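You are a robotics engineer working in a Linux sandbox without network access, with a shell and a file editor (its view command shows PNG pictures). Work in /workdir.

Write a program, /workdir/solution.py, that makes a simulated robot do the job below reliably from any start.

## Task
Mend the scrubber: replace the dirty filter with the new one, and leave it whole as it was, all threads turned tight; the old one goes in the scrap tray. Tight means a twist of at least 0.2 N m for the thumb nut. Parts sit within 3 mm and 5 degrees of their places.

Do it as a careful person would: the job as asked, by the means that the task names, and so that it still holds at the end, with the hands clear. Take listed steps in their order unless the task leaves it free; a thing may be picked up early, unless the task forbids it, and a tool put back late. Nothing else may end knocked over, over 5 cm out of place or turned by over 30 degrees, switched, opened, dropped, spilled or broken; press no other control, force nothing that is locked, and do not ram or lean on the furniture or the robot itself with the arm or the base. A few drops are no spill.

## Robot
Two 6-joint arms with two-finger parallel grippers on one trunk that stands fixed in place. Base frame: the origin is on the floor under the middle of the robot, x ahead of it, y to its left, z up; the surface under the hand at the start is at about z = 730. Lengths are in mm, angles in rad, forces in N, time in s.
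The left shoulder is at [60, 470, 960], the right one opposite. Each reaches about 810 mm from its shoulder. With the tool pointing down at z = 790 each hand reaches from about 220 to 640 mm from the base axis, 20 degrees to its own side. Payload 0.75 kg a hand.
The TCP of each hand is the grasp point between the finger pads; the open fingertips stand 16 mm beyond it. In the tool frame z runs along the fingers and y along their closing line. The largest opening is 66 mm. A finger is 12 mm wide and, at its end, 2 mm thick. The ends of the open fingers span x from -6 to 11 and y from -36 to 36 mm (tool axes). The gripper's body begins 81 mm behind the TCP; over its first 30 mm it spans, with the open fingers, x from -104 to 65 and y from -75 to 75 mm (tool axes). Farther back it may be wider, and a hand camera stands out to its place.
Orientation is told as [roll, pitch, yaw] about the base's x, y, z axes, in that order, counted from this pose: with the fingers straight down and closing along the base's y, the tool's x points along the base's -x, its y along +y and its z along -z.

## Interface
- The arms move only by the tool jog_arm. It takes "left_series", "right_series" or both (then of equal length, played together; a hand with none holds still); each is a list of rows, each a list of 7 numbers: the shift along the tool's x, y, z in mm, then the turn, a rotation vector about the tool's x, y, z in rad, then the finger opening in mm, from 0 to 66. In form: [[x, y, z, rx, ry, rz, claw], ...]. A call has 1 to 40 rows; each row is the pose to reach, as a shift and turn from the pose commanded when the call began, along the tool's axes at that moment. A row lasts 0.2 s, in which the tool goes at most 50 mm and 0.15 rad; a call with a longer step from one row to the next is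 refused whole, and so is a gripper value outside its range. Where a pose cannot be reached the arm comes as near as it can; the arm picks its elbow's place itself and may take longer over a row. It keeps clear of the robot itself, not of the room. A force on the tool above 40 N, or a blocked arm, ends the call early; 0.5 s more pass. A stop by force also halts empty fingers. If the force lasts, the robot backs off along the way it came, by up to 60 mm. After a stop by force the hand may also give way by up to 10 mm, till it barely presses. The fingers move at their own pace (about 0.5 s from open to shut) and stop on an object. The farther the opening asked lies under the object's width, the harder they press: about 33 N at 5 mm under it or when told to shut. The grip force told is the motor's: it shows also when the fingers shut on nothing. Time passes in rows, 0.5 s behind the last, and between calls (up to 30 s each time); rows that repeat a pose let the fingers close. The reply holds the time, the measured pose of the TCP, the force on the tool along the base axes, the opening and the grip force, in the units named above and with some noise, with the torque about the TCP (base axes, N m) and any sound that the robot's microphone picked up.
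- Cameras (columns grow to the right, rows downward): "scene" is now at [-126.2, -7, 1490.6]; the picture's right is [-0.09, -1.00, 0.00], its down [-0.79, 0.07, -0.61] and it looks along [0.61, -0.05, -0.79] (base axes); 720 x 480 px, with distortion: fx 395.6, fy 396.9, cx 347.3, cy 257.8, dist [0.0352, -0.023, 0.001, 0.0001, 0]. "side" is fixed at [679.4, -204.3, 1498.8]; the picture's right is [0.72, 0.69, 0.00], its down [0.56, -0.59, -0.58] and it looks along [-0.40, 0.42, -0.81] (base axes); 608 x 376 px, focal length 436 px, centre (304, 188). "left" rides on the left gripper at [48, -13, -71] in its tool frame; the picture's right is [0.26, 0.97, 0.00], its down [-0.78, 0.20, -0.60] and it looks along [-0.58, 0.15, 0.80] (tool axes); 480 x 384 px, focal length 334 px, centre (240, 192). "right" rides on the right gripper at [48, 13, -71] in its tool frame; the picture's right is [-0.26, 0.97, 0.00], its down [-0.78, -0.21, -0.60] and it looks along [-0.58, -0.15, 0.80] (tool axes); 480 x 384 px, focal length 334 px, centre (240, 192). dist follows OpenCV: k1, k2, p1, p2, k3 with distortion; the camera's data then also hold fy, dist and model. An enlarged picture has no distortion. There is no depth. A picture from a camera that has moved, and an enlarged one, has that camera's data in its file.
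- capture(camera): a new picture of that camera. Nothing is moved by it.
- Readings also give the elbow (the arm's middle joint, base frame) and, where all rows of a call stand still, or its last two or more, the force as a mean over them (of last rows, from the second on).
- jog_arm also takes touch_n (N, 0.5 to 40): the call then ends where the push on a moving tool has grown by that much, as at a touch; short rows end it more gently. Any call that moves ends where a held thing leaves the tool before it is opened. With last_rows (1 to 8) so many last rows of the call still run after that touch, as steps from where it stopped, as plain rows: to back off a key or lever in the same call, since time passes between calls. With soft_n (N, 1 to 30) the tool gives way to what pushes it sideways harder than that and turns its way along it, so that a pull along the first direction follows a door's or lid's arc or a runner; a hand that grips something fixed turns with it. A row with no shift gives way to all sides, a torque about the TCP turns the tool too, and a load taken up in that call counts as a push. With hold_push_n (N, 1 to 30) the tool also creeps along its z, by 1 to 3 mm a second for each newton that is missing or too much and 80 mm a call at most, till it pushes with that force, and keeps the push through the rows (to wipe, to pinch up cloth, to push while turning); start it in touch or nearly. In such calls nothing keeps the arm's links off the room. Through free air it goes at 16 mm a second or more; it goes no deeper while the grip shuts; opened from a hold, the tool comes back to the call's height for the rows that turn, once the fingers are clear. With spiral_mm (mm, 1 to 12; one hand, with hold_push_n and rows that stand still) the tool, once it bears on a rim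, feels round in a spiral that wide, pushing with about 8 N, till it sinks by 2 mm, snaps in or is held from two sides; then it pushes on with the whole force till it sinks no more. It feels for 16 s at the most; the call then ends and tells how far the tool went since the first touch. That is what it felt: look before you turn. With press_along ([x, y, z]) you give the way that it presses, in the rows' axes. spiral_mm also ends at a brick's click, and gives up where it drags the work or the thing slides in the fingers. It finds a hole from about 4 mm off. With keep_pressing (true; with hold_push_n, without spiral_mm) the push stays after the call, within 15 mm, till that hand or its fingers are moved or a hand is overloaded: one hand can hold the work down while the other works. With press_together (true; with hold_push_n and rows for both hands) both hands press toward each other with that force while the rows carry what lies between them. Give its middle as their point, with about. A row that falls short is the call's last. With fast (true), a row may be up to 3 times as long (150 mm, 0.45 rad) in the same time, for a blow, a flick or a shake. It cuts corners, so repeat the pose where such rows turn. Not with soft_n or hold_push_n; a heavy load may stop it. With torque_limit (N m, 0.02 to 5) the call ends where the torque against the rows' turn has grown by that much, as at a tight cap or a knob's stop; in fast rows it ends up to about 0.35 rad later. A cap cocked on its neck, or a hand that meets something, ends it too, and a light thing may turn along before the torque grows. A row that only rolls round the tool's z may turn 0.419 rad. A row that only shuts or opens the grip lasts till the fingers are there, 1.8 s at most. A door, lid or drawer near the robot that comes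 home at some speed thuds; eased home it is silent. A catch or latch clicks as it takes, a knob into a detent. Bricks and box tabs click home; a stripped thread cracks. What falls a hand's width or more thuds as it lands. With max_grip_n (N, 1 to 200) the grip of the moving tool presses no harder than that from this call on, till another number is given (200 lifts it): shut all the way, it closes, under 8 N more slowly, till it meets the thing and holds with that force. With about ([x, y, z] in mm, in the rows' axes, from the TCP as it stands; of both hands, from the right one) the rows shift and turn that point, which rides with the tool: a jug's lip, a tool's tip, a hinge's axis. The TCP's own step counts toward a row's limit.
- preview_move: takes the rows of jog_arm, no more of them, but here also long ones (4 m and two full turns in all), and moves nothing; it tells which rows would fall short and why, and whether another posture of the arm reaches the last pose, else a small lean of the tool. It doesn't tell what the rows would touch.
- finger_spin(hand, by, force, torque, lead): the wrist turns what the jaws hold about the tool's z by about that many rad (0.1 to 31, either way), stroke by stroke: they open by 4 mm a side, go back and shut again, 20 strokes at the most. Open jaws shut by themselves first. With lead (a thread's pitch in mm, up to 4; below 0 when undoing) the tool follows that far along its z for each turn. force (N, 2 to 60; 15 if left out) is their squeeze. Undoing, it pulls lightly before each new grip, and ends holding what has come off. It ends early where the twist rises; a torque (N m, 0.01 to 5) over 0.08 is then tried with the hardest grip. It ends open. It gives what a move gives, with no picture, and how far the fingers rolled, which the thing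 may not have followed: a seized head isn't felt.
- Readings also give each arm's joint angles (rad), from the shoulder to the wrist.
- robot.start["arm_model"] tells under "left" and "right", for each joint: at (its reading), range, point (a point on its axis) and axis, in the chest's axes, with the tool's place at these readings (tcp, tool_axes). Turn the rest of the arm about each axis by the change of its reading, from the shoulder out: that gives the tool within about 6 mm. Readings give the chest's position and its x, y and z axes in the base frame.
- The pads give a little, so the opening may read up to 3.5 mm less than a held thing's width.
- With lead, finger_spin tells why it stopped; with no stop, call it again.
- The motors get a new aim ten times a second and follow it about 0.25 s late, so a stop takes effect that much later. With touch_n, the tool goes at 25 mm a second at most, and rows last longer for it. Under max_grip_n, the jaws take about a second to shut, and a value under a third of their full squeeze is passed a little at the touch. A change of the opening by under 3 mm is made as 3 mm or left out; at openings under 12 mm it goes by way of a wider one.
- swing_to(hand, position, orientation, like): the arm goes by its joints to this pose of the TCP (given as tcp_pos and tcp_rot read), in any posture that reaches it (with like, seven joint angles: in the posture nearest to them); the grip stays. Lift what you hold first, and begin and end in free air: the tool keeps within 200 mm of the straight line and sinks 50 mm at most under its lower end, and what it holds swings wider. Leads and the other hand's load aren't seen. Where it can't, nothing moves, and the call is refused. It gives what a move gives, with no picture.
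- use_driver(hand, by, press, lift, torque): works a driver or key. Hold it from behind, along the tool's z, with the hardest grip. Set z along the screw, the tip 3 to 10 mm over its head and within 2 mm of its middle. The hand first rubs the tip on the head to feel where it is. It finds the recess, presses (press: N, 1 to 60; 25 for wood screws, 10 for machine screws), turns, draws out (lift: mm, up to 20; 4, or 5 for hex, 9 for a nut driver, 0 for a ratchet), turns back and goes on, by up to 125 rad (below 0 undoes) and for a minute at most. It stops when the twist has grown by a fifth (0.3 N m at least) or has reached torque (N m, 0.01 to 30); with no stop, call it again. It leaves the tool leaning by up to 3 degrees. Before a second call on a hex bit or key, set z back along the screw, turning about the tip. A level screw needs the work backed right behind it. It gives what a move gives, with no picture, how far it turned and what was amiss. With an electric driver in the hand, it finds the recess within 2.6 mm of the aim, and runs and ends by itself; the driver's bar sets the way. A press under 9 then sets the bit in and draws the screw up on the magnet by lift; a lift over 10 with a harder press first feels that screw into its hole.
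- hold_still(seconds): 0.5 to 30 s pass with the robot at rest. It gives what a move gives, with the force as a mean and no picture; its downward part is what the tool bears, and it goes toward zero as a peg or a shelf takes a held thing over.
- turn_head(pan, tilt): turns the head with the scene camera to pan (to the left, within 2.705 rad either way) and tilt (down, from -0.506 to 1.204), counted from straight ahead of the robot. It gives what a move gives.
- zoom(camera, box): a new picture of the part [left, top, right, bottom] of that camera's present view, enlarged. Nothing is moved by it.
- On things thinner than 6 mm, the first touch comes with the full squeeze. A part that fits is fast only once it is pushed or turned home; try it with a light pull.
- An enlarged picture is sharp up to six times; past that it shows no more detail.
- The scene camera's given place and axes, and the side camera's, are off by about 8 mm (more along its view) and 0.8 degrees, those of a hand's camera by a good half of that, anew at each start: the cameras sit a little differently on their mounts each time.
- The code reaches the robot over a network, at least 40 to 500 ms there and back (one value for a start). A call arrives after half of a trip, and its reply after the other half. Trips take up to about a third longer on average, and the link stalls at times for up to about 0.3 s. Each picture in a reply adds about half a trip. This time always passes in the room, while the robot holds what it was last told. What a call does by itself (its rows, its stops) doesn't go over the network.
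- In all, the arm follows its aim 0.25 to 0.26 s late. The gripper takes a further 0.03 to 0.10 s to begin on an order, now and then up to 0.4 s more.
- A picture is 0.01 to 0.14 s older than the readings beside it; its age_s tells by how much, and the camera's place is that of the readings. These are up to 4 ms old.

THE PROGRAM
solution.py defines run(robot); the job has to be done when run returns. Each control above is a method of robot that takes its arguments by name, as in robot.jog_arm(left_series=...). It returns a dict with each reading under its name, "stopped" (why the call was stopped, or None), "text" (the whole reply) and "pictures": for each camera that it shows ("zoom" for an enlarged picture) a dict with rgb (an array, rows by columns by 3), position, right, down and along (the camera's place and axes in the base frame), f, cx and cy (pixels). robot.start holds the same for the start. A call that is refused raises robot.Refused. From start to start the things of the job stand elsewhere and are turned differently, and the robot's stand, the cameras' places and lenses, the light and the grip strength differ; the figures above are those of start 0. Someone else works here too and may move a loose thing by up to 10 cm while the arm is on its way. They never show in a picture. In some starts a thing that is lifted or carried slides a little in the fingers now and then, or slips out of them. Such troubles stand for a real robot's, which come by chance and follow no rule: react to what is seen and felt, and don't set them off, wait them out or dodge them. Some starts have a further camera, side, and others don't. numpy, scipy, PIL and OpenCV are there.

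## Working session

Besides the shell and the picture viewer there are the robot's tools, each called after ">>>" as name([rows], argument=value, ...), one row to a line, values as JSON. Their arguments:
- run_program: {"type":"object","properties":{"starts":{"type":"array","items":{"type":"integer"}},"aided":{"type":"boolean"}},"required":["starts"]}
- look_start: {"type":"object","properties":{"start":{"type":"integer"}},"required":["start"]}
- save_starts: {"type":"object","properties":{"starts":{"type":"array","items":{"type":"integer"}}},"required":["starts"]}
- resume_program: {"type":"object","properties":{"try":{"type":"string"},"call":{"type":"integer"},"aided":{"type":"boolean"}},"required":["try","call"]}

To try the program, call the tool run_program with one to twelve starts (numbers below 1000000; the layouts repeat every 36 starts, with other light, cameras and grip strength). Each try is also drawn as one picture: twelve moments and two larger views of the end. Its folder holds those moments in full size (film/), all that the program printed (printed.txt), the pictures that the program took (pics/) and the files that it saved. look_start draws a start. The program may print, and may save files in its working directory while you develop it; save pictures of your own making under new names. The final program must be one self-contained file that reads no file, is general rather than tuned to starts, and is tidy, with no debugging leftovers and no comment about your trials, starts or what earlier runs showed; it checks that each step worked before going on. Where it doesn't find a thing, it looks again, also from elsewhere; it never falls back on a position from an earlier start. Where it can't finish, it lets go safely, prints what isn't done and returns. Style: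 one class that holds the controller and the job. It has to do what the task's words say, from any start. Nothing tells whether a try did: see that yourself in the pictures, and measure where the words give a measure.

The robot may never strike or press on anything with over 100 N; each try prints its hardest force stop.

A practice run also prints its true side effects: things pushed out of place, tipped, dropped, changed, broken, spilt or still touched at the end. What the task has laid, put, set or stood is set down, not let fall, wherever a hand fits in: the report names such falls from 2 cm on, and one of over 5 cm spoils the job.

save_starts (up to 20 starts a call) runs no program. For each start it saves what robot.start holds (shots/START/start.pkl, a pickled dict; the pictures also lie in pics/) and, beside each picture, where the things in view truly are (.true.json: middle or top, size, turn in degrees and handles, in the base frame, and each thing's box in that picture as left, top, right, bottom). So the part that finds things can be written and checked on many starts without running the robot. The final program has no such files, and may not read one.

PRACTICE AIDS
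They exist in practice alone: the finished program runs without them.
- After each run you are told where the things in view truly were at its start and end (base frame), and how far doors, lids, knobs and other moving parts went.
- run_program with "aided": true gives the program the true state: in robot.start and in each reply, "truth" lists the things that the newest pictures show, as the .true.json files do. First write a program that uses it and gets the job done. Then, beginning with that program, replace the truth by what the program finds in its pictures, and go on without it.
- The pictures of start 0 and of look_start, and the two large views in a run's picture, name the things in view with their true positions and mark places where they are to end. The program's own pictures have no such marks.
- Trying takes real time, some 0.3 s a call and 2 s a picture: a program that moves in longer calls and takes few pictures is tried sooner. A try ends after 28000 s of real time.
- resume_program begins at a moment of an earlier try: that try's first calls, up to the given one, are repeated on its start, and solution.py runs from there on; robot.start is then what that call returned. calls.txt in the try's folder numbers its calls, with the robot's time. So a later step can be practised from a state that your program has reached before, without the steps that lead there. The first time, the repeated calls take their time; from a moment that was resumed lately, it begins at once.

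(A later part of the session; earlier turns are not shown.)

View /tmp/a.png

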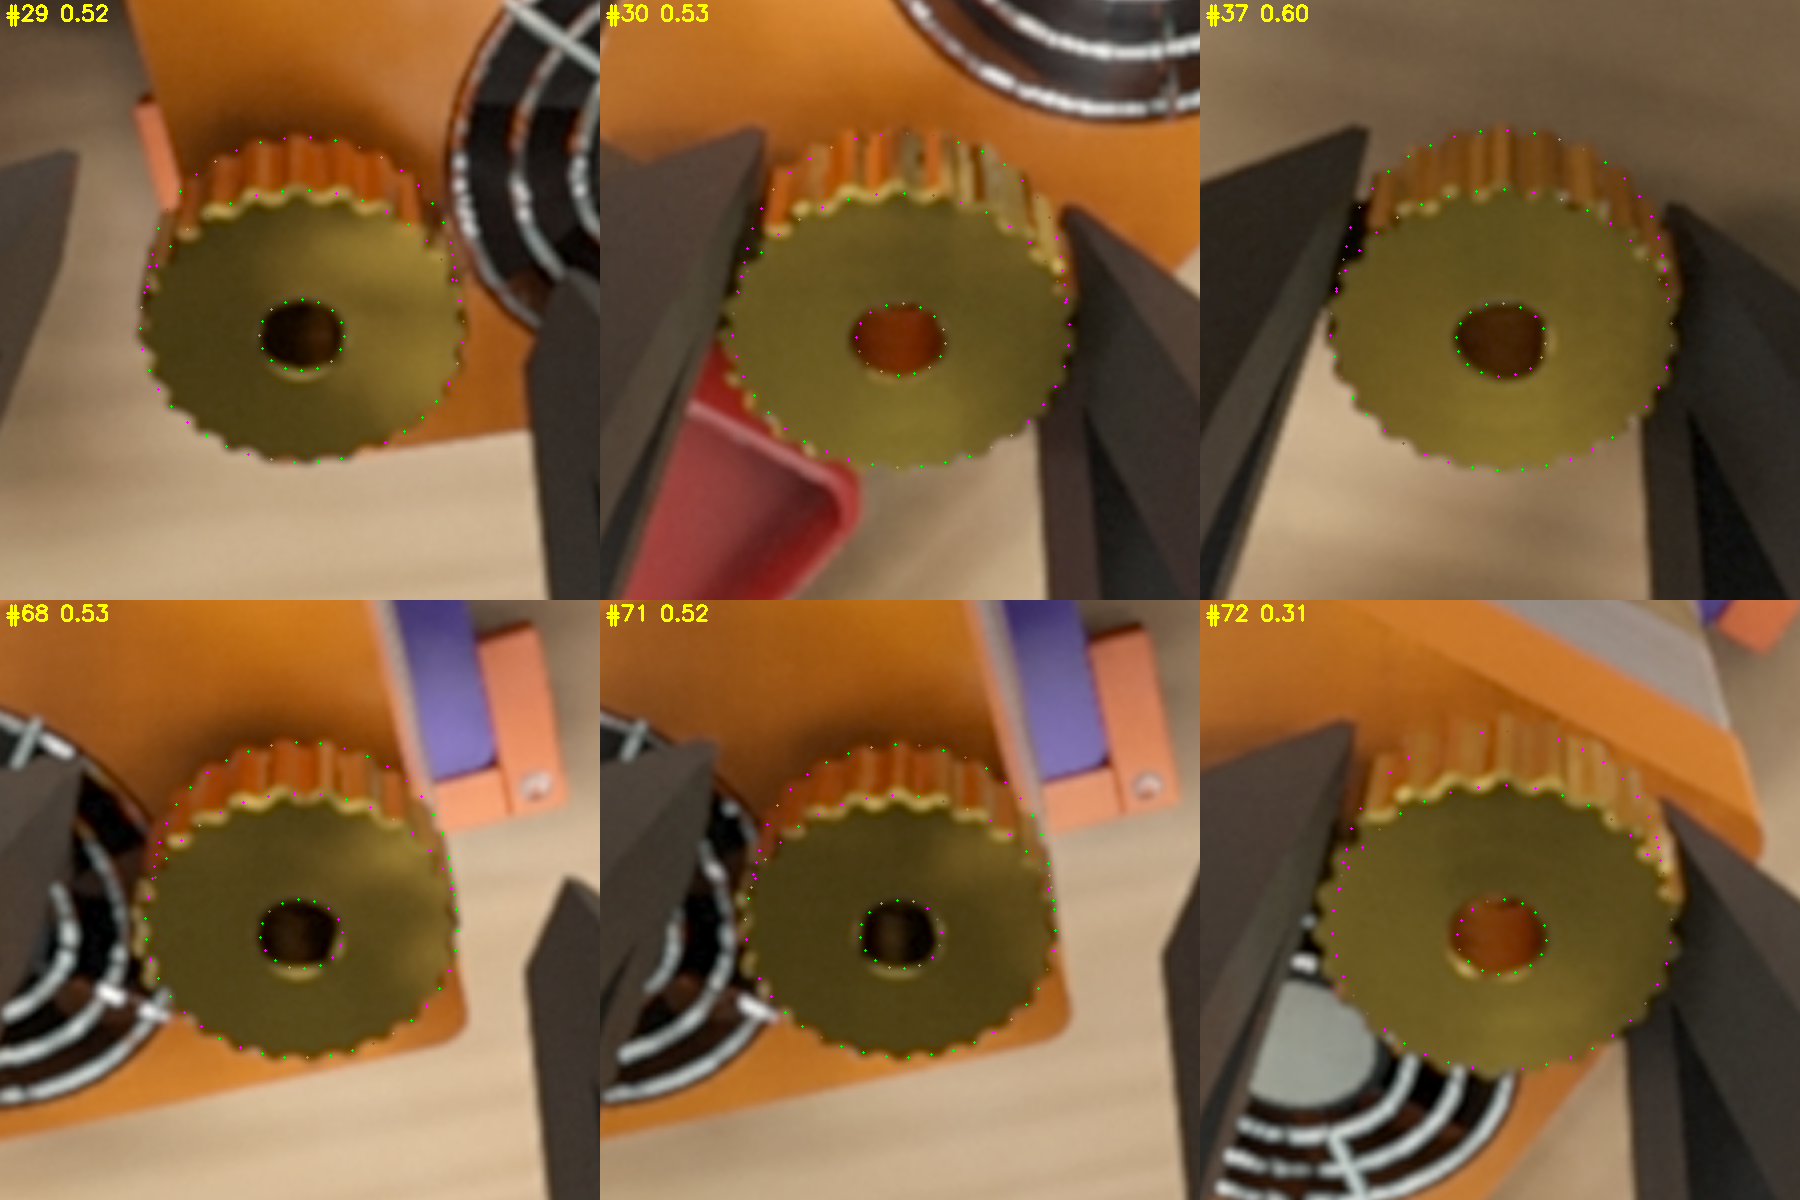

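```bash
cd /workdir; ls; ls dev; wc -l dev/*.py; cat dev/mk.sh; ls runs | tail -30
```

```text
dev
pics
runs
shots
solution.py
start0
an1.py
an2.py
an3.py
an4.py
an5.py
an6.py
an7.py
base.py
c2.py
c3.py
cat.py
col.py
creep.py
ctl.py
dbg.py
devmain.py
e1.py
e10.py
e11.py
e12.py
e2.py
e3.py
e4.py
e5.py
e6.py
e7.py
e8.py
e9.py
ecc.py
ed.py
eye.py
fing.py
job.py
kin.py
lib.py
m.py
mk.sh
old
p1.py
r.py
raw.py
see.py
st.py
st2.py
t1.py
t10.py
t11.py
t12.py
t13.py
t14.py
t15.py
t16.py
t17.py
t18.py
t2.py
t3.py
t4.py
t5.py
t6.py
t7.py
t8.py
t9.py
tr.sh
tw.py
v1
v2
v3
v4
v5
v6
v7
v8
v9
vis.py
x1.py
zs.py
    12 dev/an1.py
    25 dev/an2.py
    20 dev/an3.py
     6 dev/an4.py
    17 dev/an5.py
    39 dev/an6.py
    14 dev/an7.py
    32 dev/base.py
    10 dev/c2.py
    19 dev/c3.py
    78 dev/cat.py
    19 dev/col.py
    22 dev/creep.py
   312 dev/ctl.py
    49 dev/dbg.py
    98 dev/devmain.py
    20 dev/e1.py
    29 dev/e10.py
   256 dev/e11.py
    50 dev/e12.py
    18 dev/e2.py
    30 dev/e3.py
    33 dev/e4.py
    31 dev/e5.py
    29 dev/e6.py
    16 dev/e7.py
    23 dev/e8.py
    25 dev/e9.py
    26 dev/ecc.py
     4 dev/ed.py
   325 dev/eye.py
    68 dev/fing.py
   566 dev/job.py
    28 dev/kin.py
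  1566 dev/lib.py
     1 dev/m.py
    30 dev/p1.py
     1 dev/r.py
     9 dev/raw.py
   285 dev/see.py
    22 dev/st.py
    17 dev/st2.py
     8 dev/t1.py
    16 dev/t10.py
    16 dev/t11.py
    18 dev/t12.py
    16 dev/t13.py
    35 dev/t14.py
    21 dev/t15.py
    12 dev/t16.py
    16 dev/t17.py
     8 dev/t18.py
    20 dev/t2.py
    16 dev/t3.py
    11 dev/t4.py
    34 dev/t5.py
    11 dev/t6.py
    19 dev/t7.py
    18 dev/t8.py
    13 dev/t9.py
    10 dev/tw.py
    51 dev/vis.py
    40 dev/x1.py
    21 dev/zs.py
  4710 total
#!/bin/bash
cd /workdir/dev; cat see.py cat.py ctl.py eye.py job.py > lib.py; cat lib.py devmain.py $1 > ../solution.py; python -c "import ast;ast.parse(open('../solution.py').read())"
030_start148
030_start149
030_start150
030_start151
030_start152
030_start153
031_start10
031_start12
031_start14
031_start16
031_start19
031_start3
031_start4
031_start5
031_start6
031_start7
031_start8
031_start9
032_start154
032_start155
032_start156
032_start157
032_start158
032_start159
032_start160
032_start161
032_start162
032_start163
032_start164
032_start165
```

```bash
cd /workdir/dev; cat ctl.py
```

```text
JOINTS = [0, 1, 3, 4, 5, 6]
PLAY = np.array([2.5, 20, 5, 2.5, 4, 3]) * 1e-3
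DEAD = np.array([0.6, 1.5, 2.0, 1.5, 1.5, 2.5]) * 1e-3
SHOULDER = np.eye(6)[1]
BEND = 0.36
TIP, WIDE = 16.3, 66.0


def finger_corners(gap, side, back):
    """The four corners of a finger's cross section, so far behind its tip (tool frame)."""
    inner, outer = gap / 2 + 0.092 * back, gap / 2 + 2.2 + 0.42 * back
    return np.array([(x, side * y, TIP - back) for x in (-1.64 - 0.343 * back, 8.08 + 0.206 * back) for y in (inner, outer)])


def hand_points(gap):
    """Points on the fingers and on the underside of the gripper's body (tool frame)."""
    body = grid(84, 75, 12).reshape(-1, 3) + (-20, 0, -81)
    body[body[:, 0] < -50, 2] -= 14
    return np.vstack([body] + [finger_corners(gap, side, back) for side in (-1, 1) for back in range(0, 81, 8)])


def finger_edges(gap):
    """The fingers' outline as their camera sees it, with the background on the left of each tangent."""
    rows = []
    for side in (-1, 1):
        tip = finger_corners(gap, side, 0)
        for a, b, n in ((finger_corners(gap, side, 32)[0], tip[0], 20), (tip[0], tip[2], 10), (tip[3], finger_corners(gap, side, 16)[3], 16)):
            rows += [[*(a + (b - a) * t), *(side * (b - a) / np.linalg.norm(b - a))] for t in np.linspace(0.12, 0.9, n)]
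    return np.array(rows)


def camera_mount(picture, told, gap):
    """How a hand's camera truly sits on its mount, found from the outline of the black fingers."""
    edges = finger_edges(gap)
    grey = np.sqrt(picture['rgb'].astype(np.float32).max(2))
    dark = dict(picture, rgb=np.repeat(np.clip(grey, 0, 10.5)[..., None] * 24, 3, 2))
    rng, best, spread = np.random.default_rng(0), np.zeros((1, 3)), np.array([4.5, 3.5, 5.0])
    for blur in (10, 7, 5, 3.5, 2.5, 1.5):
        soft = cv2.GaussianBlur(dark['rgb'][..., 0], (0, 0), blur / 1.5)
        offsets = best[rng.integers(len(best), size=2500)] + rng.normal(size=(2500, 3)) * (spread if blur == 10 else blur / 5)
        points = (edges[:, :3] - told[:3, 3] - offsets[:, None]) @ told[:3, :3]
        uv = pixels(picture, points)
        along = pixels(picture, points + 0.1 * edges[:, 3:] @ told[:3, :3]) - uv
        normal = along[..., ::-1] * (1, -1) / np.linalg.norm(along, axis=2, keepdims=True) * blur
        a, b = (cv2.remap(soft, (uv + k * normal).astype(np.float32), None, cv2.INTER_LINEAR, borderMode=cv2.BORDER_REPLICATE) for k in (-1, 1))
        best = offsets[np.argsort(-(b - a).mean(1))[:40]]
    guess = inv(frame(told[:3, :3], told[:3, 3] + best[0]))
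    return inv(refine(dark, guess, edges, guess, np.repeat([5, 0.006], 3), (4, 3, 2, 2)).pose)


class Job:
    """Controls the robot and mends the scrubber.

    A step that goes wrong raises InterruptedError and is taken up again; RuntimeError gives the job up.
    """

    def __init__(self, robot):
        self.robot, self.reply = robot, robot.start
        self.things = catalogue()
        self.scrubber, self.tray, self.old, self.new, self.cartridge, self.fan, *self.nuts = self.things
        self.layers = [self.old, self.cartridge, self.fan]
        self.nuts[0].stud, self.nuts[1].stud = -STUD, STUD
        # The state: for each arm the errors of six joints and of its camera's mount, then the scrubber's x, y, z and yaw.
        arm_doubts = [0.02, 0.04, 0.06, 0.06, 0.06, 0.08, 0.4, 0.4, 0.4, 0.005, 0.005, 0.005]
        self.state = np.r_[np.zeros(26), TABLE + 9, 0]
        self.doubt = np.diag(np.r_[arm_doubts, arm_doubts, 12, 12, 3, 0.03] ** 2)
        self.arms = self.left, self.right = self.arm_from_model('left', 1, 0), self.arm_from_model('right', -1, 12)
        self.scene, self.camera_shifts, self.stud_shift, self.seat_checked = None, {}, 0j, False

    # The arms

    def arm_from_model(self, hand, side, index):
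        model, chest = self.reply['arm_model'][hand], np.array(self.reply['chest position'])
        axes, at = np.array(model['axis'])[JOINTS], np.array(model['at'])[JOINTS]
        points = np.array(model['point'])[JOINTS] + chest
        upper, fore = points[2] - points[1], points[4] - points[2]
        told = np.array([[0.256 * side, -0.776, -0.577], [0.967, 0.2055 * side, 0.153 * side], [0, -0.597, 0.803]])
        told = frame(Rotation.from_matrix(told).as_matrix(), (48, -12.8 * side, -71))
        return SimpleNamespace(
            hand=hand, side=side, index=index, at=at, q=at.copy(), aim=at.copy(), gap=WIDE, points=points,
            limits=np.array(model['range'])[JOINTS], axes=axes / np.linalg.norm(axes, axis=1)[:, None],
            home=frame(Rotation.from_matrix(np.array(model['tool_axes']).T).as_matrix(), model['tcp'] + chest),
            straight=at[2] - np.arccos(upper @ fore / np.linalg.norm(upper) / np.linalg.norm(fore)),
            load=None, held=None, opening=WIDE, sighted=at.copy(), told_mount=told,
            mount=camera_mount(self.reply['pictures'][hand], told, self.reply[hand + '_finger_gap']))

    def call(self, name, **arguments):
        reply = getattr(self.robot, name)(**arguments)
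        if 'left_tcp_pos' in reply:
            self.reply = reply
            for arm in self.arms:
                turned = Rotation.from_euler('xyz', self.read(arm, 'tcp_rot')).as_matrix()
                arm.q = self.joints_for(arm, frame(turned, self.read(arm, 'tcp_pos')) @ hanging(0),
                                        np.array(self.read(arm, 'joint angles'))[JOINTS], 0.001)
        return reply

    def read(self, arm, name):
        return self.reply[f'{arm.hand}_{name}']

    def joints_for(self, arm, read, angles, doubt):
        """Joint angles made finer by the tool's pose that was read with them."""
        pose, slope = self.forward(arm, angles)
        weight = np.repeat([1 / 0.2, 1 / 0.001], 3)
        slope = slope * weight[:, None]
        return angles + np.linalg.solve(slope.T @ slope + np.eye(6) / doubt ** 2, slope.T @ (misfit(read, pose) * weight))

    def forward(self, arm, q):
        """The tool's pose at these joint angles, and its slope with each of them."""
        chain, lines = np.eye(4), []
        for point, axis, rotation in zip(arm.points, arm.axes, turn(arm.axes * (q - arm.at)[:, None])):
            lines.append((apply(chain, point), chain[:3, :3] @ axis))
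            chain = chain @ frame(rotation, point - rotation @ point)
        pose = chain @ arm.home
        points, axes = np.array(lines).transpose(1, 0, 2)
        return pose, np.c_[np.cross(axes, pose[:3, 3] - points), axes].T

    def bias(self, arm):
        return self.state[arm.index:arm.index + 6]

    def tool(self, arm, q=None):
        """Where the tool truly is at these joint readings."""
        return self.forward(arm, (arm.q if q is None else q) + self.bias(arm))[0]

    def deviation(self, arm, goal, q):
        """The way from the fingertips at these joint readings to those of the goal, and their slope with each joint."""
        pose, slope = self.forward(arm, q + self.bias(arm))
        slope[:3] += np.cross(slope[3:].T, TIP * pose[:3, 2]).T
        return misfit(goal @ shift(z=TIP), pose @ shift(z=TIP)), slope

    def inverse(self, arm, goal, q):
        """Joint readings near q for the goal; the elbow stays bent, and where the arm is too short the tool leans outward."""
        weight = np.repeat([1.0, 20.0], 3)
        low, high = arm.limits[:, 0] + 0.045, arm.limits[:, 1] - 0.045
        low[2], low[5], high[5] = arm.straight + BEND - self.bias(arm)[2] / 2, -9, 9
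        q = np.clip(q, low, high)
        for _ in range(40):
            off, slope = self.deviation(arm, goal, q)
            step = lsq_linear(np.r_[slope * weight[:, None], 0.3 * np.eye(6)], np.r_[off * weight, np.zeros(6)],
                              (np.maximum(low - q, -0.3), np.minimum(high - q, 0.3)), 'bvls').x
            q = q + step
            if abs(step).max() < 2e-5:
                break
        return q

    def posture(self, arm, goal):
        """Joint readings for a goal anywhere over the table."""
        way = goal[:2, 3] - arm.points[0, :2]
        first = arm.home[:2, 3] - arm.points[0, :2]
        swing = np.arctan2(way[1], way[0]) - np.arctan2(first[1], first[0])
        q = arm.at + np.r_[swing * arm.axes[0, 2], 0, 0, 0, 0, (yaw_of(goal) - yaw_of(arm.home) - swing) * arm.axes[5, 2]]
        q[5] = wrapped(q[5])
        q = self.inverse(arm, goal, q)
        q[5] = np.clip(wrapped(q[5]), *(arm.limits[5] * 0.98))
        return q

    def play_rows(self, arm, aims, **options):
        """Sends aims (poses from the present command), split where they are too far apart for a row."""
        poses = [np.eye(4)]
        for aim in aims:
            start, way = poses[-1], misfit(aim, poses[-1])
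            longest = 0.14 if way[:5] @ way[:5] > 1e-12 else 0.41
            count = int(max(np.linalg.norm(way[:3]) / 45, np.linalg.norm(way[3:]) / longest)) + 1
            poses += [nudged(start, way * (i + 1) / count) for i in range(count)]
        for i in range(0, len(poses) - 1, 40):
            part = [inv(poses[i]) @ pose for pose in poses[i + 1:i + 41]]
            rows = np.round([[*p[:3, 3], *turn_of(p[:3, :3]), arm.gap] for p in part], 4).tolist()
            stopped = self.call('jog_arm', **{arm.hand + '_series': rows}, **options)['stopped']
            if stopped:
                arm.aim = arm.q + SHOULDER * PLAY / 2
            if arm.load and self.read(arm, 'finger_gap') < arm.load.width - 9:
                thing = self.release(arm)
                thing.lost = True
                raise InterruptedError(f'the {thing.name} slipped out of the hand')
            if stopped and not options:
                raise InterruptedError(f'the {arm.hand} hand was stopped')
            if stopped:
                return False
        return True

    def drive(self, arm, path, pressing=False, **options):
        """Runs through joint readings; each joint is led by the play of its friction so that it keeps to them."""
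        before, mark, lead, aims = arm.q, arm.q, arm.aim - arm.q, []
        origin = inv(self.forward(arm, arm.aim)[0])
        for q in path:
            moved = abs(q - mark) > DEAD
            lead, mark = np.where(moved, np.sign(q - mark) * PLAY, lead), np.where(moved, q, mark)
            aims.append(origin @ self.forward(arm, q + lead)[0])
        if not self.play_rows(arm, aims + aims[-1:], **options):
            return False
        arm.aim = path[-1] + lead
        if not pressing:
            slid = np.sign(lead) * (arm.q - before) > 0.003
            arm.aim = arm.q + np.clip(np.where(slid, lead, arm.aim - arm.q), -PLAY, PLAY)
        return True

    def move(self, arm, *goals, pace=22.0, **options):
        """Takes the tool along straight lines through the goals, at so many mm a row."""
        path = [arm.q]
        for goal in goals:
            first, last = path[-1], self.posture(arm, goal)
            start, end = self.tool(arm, first)[:3, 3], self.tool(arm, last)[:3, 3]
            count = int(max(np.linalg.norm(end - start) / pace, abs(last - first).max() / 0.12)) + 1
            for t in np.arange(1, count + 1) / count:
                q = first + t * (last - first)
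                path.append(self.inverse(arm, frame(self.tool(arm, q)[:3, :3], start + t * (end - start)), q))
            path.append(last)
        return self.drive(arm, path[1:-1], **options)

    def bear(self, arm, share):
        """Leads the shoulder downward by this share of its play (over 1, the hand presses), and eases the other joints."""
        aim = arm.q + np.where(SHOULDER, share * PLAY, np.clip(arm.aim - arm.q, -PLAY, PLAY))
        if abs(aim - arm.aim).max() > 0.004:
            self.play_rows(arm, [inv(self.forward(arm, arm.aim)[0]) @ self.forward(arm, aim)[0]])
            arm.aim = aim

    def downward(self, arm, q):
        """The turn of the shoulder that lowers the tool by a mm."""
        return SHOULDER / -self.forward(arm, q)[1][2, 1]

    def lift(self, arm, z, up=1):
        """Raises the tool to at least about this height by the shoulder alone, or lets it sink to there."""
        for _ in range(3 if up > 0 else 6):
            if up * (way := z - self.tool(arm)[2, 3]) > 2:
                self.drive(arm, [arm.q - self.downward(arm, arm.q) * way * share for share in (0.5, 1)])

    def lower(self, arm, goal):
        """Goes down toward a goal that may lie a little beyond a touch: the soft arm then presses with a few newtons."""
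        self.move(arm, goal, pace=3, pressing=True, touch_n=32)

    def dab(self, arm, goal, depth, yaw):
        """Presses down through the goal by the shoulder alone, which keeps best to its way."""
        q = self.posture(arm, goal)
        down = self.downward(arm, q)
        self.settle(arm, self.tool(arm, q - 8 * down), 2, 3, 0.03, 0.02)
        self.bear(arm, 0.3)
        above = max((q - arm.q)[1] / down[1], 0)
        self.settle(arm, self.tool(arm, q - above * down), 0.45, 6, yaw, 0.025)
        self.drive(arm, [arm.q + down * way for way in np.linspace(1, above + depth, 8)], pressing=True)

    def travel(self, arm, goal):
        """Goes to the goal over the top of all that stands on the way."""
        tool, (x, y, z) = self.tool(arm), self.state[24:27]
        way = misfit(goal, tool)
        if np.linalg.norm(way[:2]) < 40 and np.linalg.norm(way[3:5]) < 0.5 and abs(self.posture(arm, goal)[5] - arm.q[5]) < 0.3:
            return self.move(arm, goal, pace=14)
        passes = np.linalg.norm(np.linspace(tool[:2, 3], goal[:2, 3]) - (x, y), axis=1).min() < 130
        hangs = [(apply(pose @ arm.held, skin(arm.load))[:, 2].min() - pose[2, 3]) for pose in (tool, goal) if arm.load]
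        safe = z + (114 if passes or max(tool[2, 2], goal[2, 2]) > -0.87 else 56) - min([-24] + hangs)
        up, over = ([shift(z=safe - pose[2, 3]) @ pose] if pose[2, 3] < safe - 4 else [] for pose in (tool, goal))
        return self.move(arm, *up, *over, goal)

    def rest(self, arm):
        """Takes the hand aside, out of the way of the other hand and of the cameras."""
        goal = hanging(0, arm.points[0] + (240, -110 * arm.side, 0))
        goal[2, 3] = TABLE + 270
        if np.linalg.norm(goal[:3, 3] - self.tool(arm)[:3, 3]) > 50:
            self.travel(arm, goal)

    def shortfall(self, arm, goal):
        """By about how many mm the goal is out of the arm's reach, or leans the wrist toward the trunk."""
        off, wrist = misfit(goal, self.tool(arm, self.posture(arm, goal))), apply(goal, (0, 0, -250))
        return max(np.linalg.norm(off[:3]) + 250 * np.linalg.norm(off[3:]) - 4, 0) + max(min(TRUNK + 40 - wrist[0], 250 - abs(wrist[1])), 0) * (goal[2, 2] > -0.9)

    def settle(self, arm, goal, across=0.8, height=1.5, yaw=0.008, lean=0.025):
        """Brings the tool to the goal, at the last without the elbow; tells whether it got there.

        Every move scatters, and the more so the straighter the arm is.
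        """
        q = self.posture(arm, goal)
        goal, bend, gain, pushed = self.tool(arm, q), q[2] - arm.straight, 0.85, 0.0
        across, height = max(across, 0.5 / bend), max(height, 1.25 / bend)
        for tries in range(12):
            if tries > 4:
                across, height = 1.1 * across, 1.1 * height
            off, slope = self.deviation(arm, goal, arm.q)
            before, lift = arm.q, abs(off[2]) > height
            if np.linalg.norm(off[:3]) > 18 or np.hypot(*off[3:5]) > lean or abs(off[5]) > 0.1:
                self.move(arm, goal, pace=8)
            elif np.hypot(*off[:2]) > across or lift or abs(off[5]) > yaw:
                weight = np.array([3, 3, 3 * lift, 60, 60, 200])
                slope = slope * weight[:, None] * [1, lift, 0, 1, 1, 1]
                step = gain * np.linalg.solve(slope.T @ slope + np.eye(6) * 400, slope.T @ (off * weight))
                self.drive(arm, [arm.q + step / 2, arm.q + step])
                gain = max(0.85 * gain, 0.5)
            else:
                return True
            pushed = pushed - off[2] if off[2] < -height and arm.q[1] < before[1] + 0.003 else 0
            if pushed > 25:
                arm.aim = arm.aim + 0.7 * pushed * self.downward(arm, arm.q)
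                self.bear(arm, 0)
                break
        return False

    def grip(self, arm, gap):
        arm.gap, self.seat_checked = gap, False
        self.play_rows(arm, [np.eye(4)])
        return self.read(arm, 'finger_gap')

    def release(self, arm):
        """Notes that the hand's load is loose from now on, where the hand had it."""
        thing, arm.load = arm.load, None
        thing.pose = self.tool(arm) @ arm.held
        return thing

    def roll(self, arm, to, **options):
        """Turns the last joint alone to this reading."""
        by = to - arm.q[5]
        count = int(abs(by) / 0.4) + 1
        self.play_rows(arm, [level(-by * (i + 1) / count) for i in range(count)], **options)
        arm.aim[5] = arm.q[5]
```

```bash
cd /workdir/dev; cat eye.py
```

```text
    # The eyes

    def mount(self, arm, state=None):
        return nudged(arm.mount, (self.state if state is None else state)[arm.index + 6:arm.index + 12])

    def eye(self, arm, q, state):
        return self.forward(arm, q + state[arm.index:arm.index + 6])[0] @ self.mount(arm, state)

    def masked(self, picture, *clouds):
        """A copy of the picture without the parts that these clouds of points (camera's frame) cover."""
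        mask = np.zeros(picture['rgb'].shape[:2], np.uint8)
        for cloud in clouds:
            cv2.fillConvexPoly(mask, cv2.convexHull(pixels(picture, cloud).astype(np.int32)), 1)
        mask = cv2.dilate(mask, np.ones((7, 7), np.uint8)) > 0
        return {**picture, 'mask': mask | picture.get('mask', False), 'field': None}

    def snap(self, arm):
        """A picture of a hand's camera, with the joint readings at it and the fingers masked."""
        picture = dict(self.call('capture', camera=arm.hand)['pictures'][arm.hand])
        picture['q'] = self.joints_for(arm, camera_of(picture) @ inv(arm.told_mount), arm.q, 0.002)
        picture['eye'] = self.eye(arm, picture['q'], self.state)
        fingers = [np.vstack([finger_corners(self.read(arm, 'finger_gap'), side, back) for back in (0, 60)]) for side in (-1, 1)]
        return self.masked(picture, *(apply(inv(arm.mount), finger) for finger in fingers))

    def past_load(self, arm, picture):
        return self.masked(picture, apply(inv(self.mount(arm)) @ arm.held, skin(arm.load))) if arm.load else picture

    def overview(self, camera, plane, half_sides):
        """An enlarged picture of a level area, from the scene camera or the side camera."""
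        whole = self.scene if camera == 'scene' else self.robot.start['pictures'][camera]
        corners = np.array([(x * half_sides[0], y * half_sides[1], z) for x in (-1, 1) for y in (-1, 1) for z in (0, 60)])
        uv = np.clip(pixels(whole, apply(inv(camera_of(whole)) @ plane, corners)), 0, whole['rgb'].shape[1::-1])
        box = [int(edge) for edge in (*uv.min(0), *uv.max(0))]
        picture = dict(self.call('zoom', camera=camera, box=box)['pictures']['zoom'])
        picture['eye'] = shift(*self.camera_shifts.get(camera, ())) @ camera_of(picture)
        return picture

    def view(self, arm, pose, height, swing=0.0):
        """Brings a hand's camera to look at a place, from the side of the arm's shoulder but for the swing."""
        self.rest(self.right if arm is self.left else self.left)
        if not arm.load:
            arm.gap = WIDE
        way = pose[:2, 3] - arm.points[0, :2]
        yaw, back = np.arctan2(way[1], way[0]) + swing, max(30, np.linalg.norm(way) - 560)
        x, y = pose[:2, 3] - back * np.array([np.cos(yaw), np.sin(yaw)])
        self.travel(arm, hanging(yaw, (max(x, TRUNK + 50), y, self.state[26] + height)))

    def shape_of(self, thing):
        if thing is not self.scrubber:
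            return thing.shape
        solids, marks, z = list(thing.shape['solids']), thing.shape['marks'], self.stack_top([])
        for layer in self.layers:
            solids += [(*solid[:4], solid[4] + z, solid[5] + z) for solid in layer.shape['solids']]
            marks, z = [(*layer.window, layer.height + z)], z + layer.height
        for nut in self.nuts:
            if nut.stud:
                solids += [(nut.stud, *solid[1:4], solid[4] + z + nut.rise, solid[5] + z + nut.rise) for solid in nut.shape['solids']]
                marks = marks + [(nut.stud, *mark[1:4], mark[4] + z + nut.rise) for mark in nut.shape['marks']]
        solids += [(*disc(3, x), z, STUD_TOP - 1) for x in (-STUD, STUD) if x not in [nut.stud for nut in self.nuts]]
        return dict(solids=solids, marks=marks)

    def stack_top(self, layers):
        return self.scrubber.shape['solids'][-1][5] + sum(layer.height for layer in layers)

    def on_stack(self, x=0.0, z=0.0):
        return self.scrubber.pose @ shift(x, 0, self.stack_top(self.layers) + z)

    def note_scrubber(self, state):
        self.state, self.scrubber.pose = state, level(state[27], state[24:27])

    def sight(self, arm, picture=None):
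        """Finds the scrubber as it should be, and learns its place and the arm's errors; tells whether it was there."""
        picture = self.past_load(arm, picture or self.snap(arm))
        drift, stretched = np.zeros(len(self.state)), abs(arm.q - arm.sighted)[1:3].max()
        drift[arm.index:arm.index + 6], drift[24:] = 0.0006 + 0.01 * stretched * np.array([0, 1, 1, 0, 0.5, 0]), (0.5, 0.5, 0, 0.005)
        arm.sighted = arm.q
        self.doubt += np.diag(drift ** 2)

        def expected(state):
            return inv(self.eye(arm, picture['q'], state)) @ level(state[27], state[24:27])

        def slopes(state):
            pose = expected(state)
            return np.array([misfit(expected(state + 1e-4 * unit), pose) for unit in np.eye(len(state))]).T / 1e-4

        guess, slope = expected(self.state), slopes(self.state)
        axes = np.kron(np.eye(2), guess[:3, :3])
        spread = np.sqrt(np.diag(axes.T @ slope @ self.doubt @ slope.T @ axes)) + np.repeat([1.5, 0.008], 3)
        if spread[:2].max() > 15 and self.fan in self.layers:
            guess[:3, 3] = coloured_spots(picture, guess, (130, 130), self.scrubber, 1)[0][1][:3, 3]
            spread = np.minimum(spread, (8, 8, 14, 1, 1, 1))
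        fit = locate(picture, guess, self.shape_of(self.scrubber), spread, self.scrubber.share + 0.15)
        noise = 4 * inv(fit.firmness + np.eye(6) * 1e-3) + np.diag(np.repeat([0.3, 0.003], 3) ** 2)
        state = self.state
        for _ in range(3):
            slope = slopes(state)
            error, weight = misfit(fit.pose, expected(state)) + slope @ (state - self.state), inv(slope @ self.doubt @ slope.T + noise)
            gain = self.doubt @ slope.T @ weight
            state = self.state + gain @ error
        self.surprise = error @ weight @ error
        if fit.share < self.scrubber.share or self.surprise > 50:
            return False
        if fit.share < 0.6 and spread[3:].max() < 0.03 and not self.seat_checked:
            share, pose = self.stance(arm, picture)
            if share > fit.share + 0.08 and not self.seated(pose):
                return False
        self.doubt -= gain @ slope @ self.doubt
        self.note_scrubber(state)
        return True

    def stance(self, arm, picture):
        """How well the scrubber is seen and its pose, which may be off its seat."""
        fit = locate(self.past_load(arm, picture), inv(picture['eye']) @ self.scrubber.pose, self.shape_of(self.scrubber),
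                     (5, 5, 5, 0.06, 0.05, 0.08), 0.72)
        return fit.share, picture['eye'] @ fit.pose

    def seated(self, pose):
        return tilt_of(pose) < 0.04 and pose[2, 3] < self.state[26] + 4

    def sight_again(self):
        """Looks at the scrubber from other sides, ready to find it shifted or off its seat; tells whether it is as it should be."""
        arm = self.left
        for swing in (0, 1.2, -1.2) * 2:
            self.view(arm, self.scrubber.pose, 150, swing)
            picture = self.snap(arm)
            share, pose = self.stance(arm, picture)
            if share > 0.55 and not self.seated(pose):
                self.reseat(pose)
            elif self.sight(arm, picture):
                self.seat_checked = True
                return True
            else:
                self.doubt[24:, 24:] += np.diag([3, 3, 0, 0.03]) ** 2
        return False

    def sightings(self, picture, thing, pose, spreads, insist=True):
        """The fits of a thing near this pose that can be trusted: their merits, the places under them and how it lies there."""
        guess, quarters = inv(picture['eye']) @ pose, quarters_of(pose)
        share, rest = max(thing.share, 0.45 * thing.lost), lying(thing, quarters)
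        for spread in spreads:
            spread = (*spread[:5], 0.001 if thing.round else spread[5])
            fit = locate(picture, guess, thing.shape, spread, insist * (share + 0.1))
            plain = thing is self.tray or quarters == 1 or thing.round and not thing.lost and fit.share > 0.5
            if (fit.share > share and np.square(misfit(inv(guess) @ fit.pose, np.eye(4)) / spread)[:5].sum() < 22
                    and (plain or has_colour(picture, fit.pose @ inv(rest), thing))):
                merit = fit.share - 0.2 * spread[3] + thing.lost * telltale_merit(picture, fit.pose, thing)
                yield merit, picture['eye'] @ fit.pose @ inv(rest), rest

    def look(self, arm, thing, *spreads):
        """Finds a loose thing near its noted pose with a hand's camera; tells whether it was there. A lost one may be overturned."""
        picture = self.snap(arm)
        if thing is self.tray and self.old.pose is not None:
            picture = self.masked(picture, apply(inv(picture['eye']) @ self.old.pose, skin(self.old)))
        fits = list(self.sightings(picture, thing, thing.pose, spreads))
        if thing.lost and thing.telltale:
            fits += self.sightings(picture, thing, thing.pose @ lying(thing, 2) @ level(np.pi), spreads)
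        if thing.lost and thing.round and not fits and thing.pose[2, 3] < self.state[26] + 6:
            for yaw in np.arange(0, 6.2, np.pi / 6):
                fits += self.sightings(picture, thing, thing.pose @ level(yaw) @ lying(thing, 1), [(3, 7, 7, 0.15, 0.03)], False)
        thing.lost = not fits
        if fits:
            _, place, rest = max(fits, key=lambda entry: entry[0])
            if tilt_of(place) < 0.04:
                place = level(yaw_of(place), place[:3, 3])
            if thing.round and abs(place[2, 3] - self.state[26]) < 5 and not self.in_tray(place, 0):
                place = at_height(thing, place, picture['eye'], (place[2, 3] + 2 * self.state[26]) / 3)
            thing.pose = place @ rest
        return not thing.lost

    def check_hold(self, arm, picture=None, depth_doubt=3):
        """Measures how the hand holds its load; tells whether the load could be made out."""
        picture, thing = picture or self.snap(arm), arm.load
        for slack in (1, 3):
            spread = np.array((2, 1, depth_doubt, 0.02, 0.06, 0.001) if thing.round else (4, 1.2, depth_doubt, 0.03, 0.06, 0.03))
            fit = locate(picture, inv(self.mount(arm)) @ arm.held, thing.shape, spread * (slack, 1, slack, 1, slack, 1))
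            if fit.share > thing.share:
                arm.held = self.mount(arm) @ fit.pose
                return True
        self.grip(arm, 0)
        return False

    def nut_rise(self, nut):
        """How far the nut on its stud is seen to stand over the fan, or None."""
        picture = self.snap(self.left)
        if not self.sight(self.left, picture):
            share, pose = self.stance(self.left, picture)
            self.expect(share > 0.3 and self.seated(pose), 'the scrubber has shifted')
        seat = inv(picture['eye']) @ self.on_stack(nut.stud)
        fit = locate(picture, seat @ shift(z=nut.rise), nut.shape, (0.8, 0.8, 2.5, 0.01, 0.01, 0.001))
        return (inv(seat) @ fit.pose)[2, 3] if fit.share > nut.share else None

    def spots(self, picture, thing, plane, half_sides):
        """Poses on a level area where the picture seems to show the thing, the likeliest first."""
        eye, found = picture['eye'], []
        for other in self.things:
            if other not in (thing, self.tray) and other.pose is not None and not other.lost and thing is not self.scrubber:
                for *rim, low, top in self.shape_of(other)['solids']:
                    cloud = apply(other.pose, np.vstack([ring(*rim, z, 8.0)[:, :3] for z in (low, top)]))
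                    if cloud[:, 2].max() > plane[2, 3] + 6:
                        picture = self.masked(picture, apply(inv(eye), cloud))
        for score, pose in coloured_spots(picture, inv(eye) @ plane, half_sides, thing):
            if score > 0.12:
                fit = locate(picture, pose, self.shape_of(thing), (4, 4, 1, 0.005, 0.005, 0.001 if thing.round else 0.08))
                found.append(SimpleNamespace(pose=level(yaw_of(eye @ fit.pose), (eye @ fit.pose)[:3, 3]), merit=score * fit.share))
        for spot in found:
            if thing.pose is not None and np.cos(yaw_of(spot.pose) - yaw_of(thing.pose)) < 0:
                spot.pose = spot.pose @ level(np.pi)
        return sorted(found, key=lambda spot: -spot.merit)

    def find_scrubber(self):
        """Finds the scrubber on the table, and learns the errors of both arms by it."""
        area, doubt = (shift(430, 40, self.state[26]), (250, 400)), self.doubt.copy()
        for camera, pan in (('scene', 0.05), ('side', 0.05), ('scene', 0.45), ('scene', -0.35)):
            if camera not in self.robot.start['pictures']:
                continue
            self.call('turn_head', pan=pan, tilt=0.95)
            self.scene = self.call('capture', camera='scene')['pictures']['scene']
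            for spot in self.spots(self.overview(camera, *area), self.scrubber, *area):
                if spot.merit < 0.13:
                    continue
                self.doubt = doubt.copy()
                self.note_scrubber(np.r_[np.zeros(24), spot.pose[:2, 3], area[0][2, 3], wrapped(yaw_of(spot.pose) + np.pi / 2, np.pi) - np.pi / 2])
                if self.survey(self.left, (1.8, 190), (0.3, 150), (-1.3, 140)) >= 2:
                    if self.survey(self.right, (0.4, 200), (-0.3, 170)) < 2:
                        self.survey(self.right, (1.0, 170), (0, 220))
                    return
                self.rest(self.left)
        raise RuntimeError('the scrubber was not found')

    def tune_cameras(self):
        """Learns by the scrubber how far off the fixed cameras are."""
        for camera, picture in self.overviews():
            for spot in self.spots(picture, self.scrubber, *self.board())[:1]:
                if np.linalg.norm(off := (self.scrubber.pose - spot.pose)[:3, 3]) < 45:
                    self.camera_shifts[camera] = off

    def survey(self, arm, *views):
        """Sights the scrubber from several sides and heights; tells how often it was seen."""
        seen = 0
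        for swing, height in views:
            self.view(arm, self.scrubber.pose, height, swing)
            seen += self.sight(arm)
        return seen

    def board(self):
        """The middle and the half sides of the part of the board that lies before the leaflet."""
        return self.scrubber.pose @ shift(y=-65), (240, 210)

    def glance(self, *things):
        """Notes where the scene camera now sees these things; those that it does not see keep their places."""
        picture = self.overview('scene', *self.board())
        for thing in things:
            spots = self.spots(picture, thing, *self.board())
            if spots and spots[0].merit > 0.17:
                thing.pose, thing.lost = spots[0].pose, False

    def overviews(self):
        """The fixed cameras and their pictures of the board, with the hands out of the way."""
        for arm in self.arms:
            self.rest(arm)
        for camera in ('scene', 'side'):
            if camera in self.robot.start['pictures']:
                yield camera, self.overview(camera, *self.board())

    def outlooks(self, last):
        """Pictures of the board: from the fixed cameras, then from the hands round the last known place and all over."""
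        yield from [picture for _, picture in self.overviews()]
        views = [(last, swing) for swing in (0, 1.5, -1.5) if last is not None]
        for x, y in ((-130, -170), (0, -170), (130, -170), (130, -70), (130, 40), (0, 60), (-130, 40), (-130, -70), (0, -70)):
            views += [(self.scrubber.pose @ shift(x, y), swing) for swing in (0, 1.5)]
        for place, swing in views:
            self.view(self.nearest_arm(place), place, 220, swing)
            yield self.snap(self.nearest_arm(place))

    def nearest_arm(self, pose):
        left, right = (np.linalg.norm(pose[:2, 3] - arm.points[0, :2]) for arm in self.arms)
        return self.left if left < max(right, 620) else self.right

    def search_stack(self, thing):
        """Looks for a lost thing on the studs and on top of the stack; tells whether it was there."""
        arm, tips = self.left, STUD_TOP - self.stack_top(self.layers)
        self.view(arm, self.scrubber.pose, 160)
        if thing.round:
            poses = [self.on_stack(x, THREAD) for x in (-STUD, STUD) if x not in [nut.stud for nut in self.nuts]]
            poses += [spot.pose for spot in self.spots(self.snap(arm), thing, self.on_stack(), (50, 32))[:2]]
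        else:
            poses = [self.on_stack(z=z) for z in (0, tips)]
        for pose in poses:
            thing.pose = pose
            if not self.confirm(arm, thing, 160):
                continue
            x, y, z = (inv(self.on_stack()) @ thing.pose)[:3, 3]
            if z < -6:
                thing.lost = True
                continue
            if thing.round and np.hypot(abs(x) - STUD, y) < 7 and z < THREAD + 3 and tilt_of(thing.pose) < 0.15:
                thing.pose, thing.stud, thing.rise = None, int(np.sign(x)) * STUD, THREAD if z > THREAD - 1.5 else max(z - 1, 0)
            elif not thing.round and np.hypot(x, y) < 4 and z < 4:
                thing.pose = None
                self.layers.append(thing)
            return True
        return False

    def confirm(self, arm, thing, height):
        """Whether a lost thing is seen near its noted pose from two sides."""
        for swing, spread in ((0, FAR), (1.0, NEAR)):
            self.view(arm, thing.pose, height, swing)
            thing.lost = True
            if not self.look(arm, thing, spread, ASKEW):
                return False
        return True

    def search(self, thing):
        """Finds a thing that is not where it was noted."""
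        last = thing.pose
        if last is not None and last[2, 3] > self.state[26] + 20 and np.linalg.norm(last[:2, 3] - self.state[24:26]) < 90:
            if self.search_stack(thing):
                return
        for picture in self.outlooks(last):
            for spot in self.spots(picture, thing, *self.board())[:2]:
                thing.pose = spot.pose
                if self.confirm(self.nearest_arm(spot.pose), thing, 110):
                    return
        raise RuntimeError(f'the {thing.name} was not found')
```

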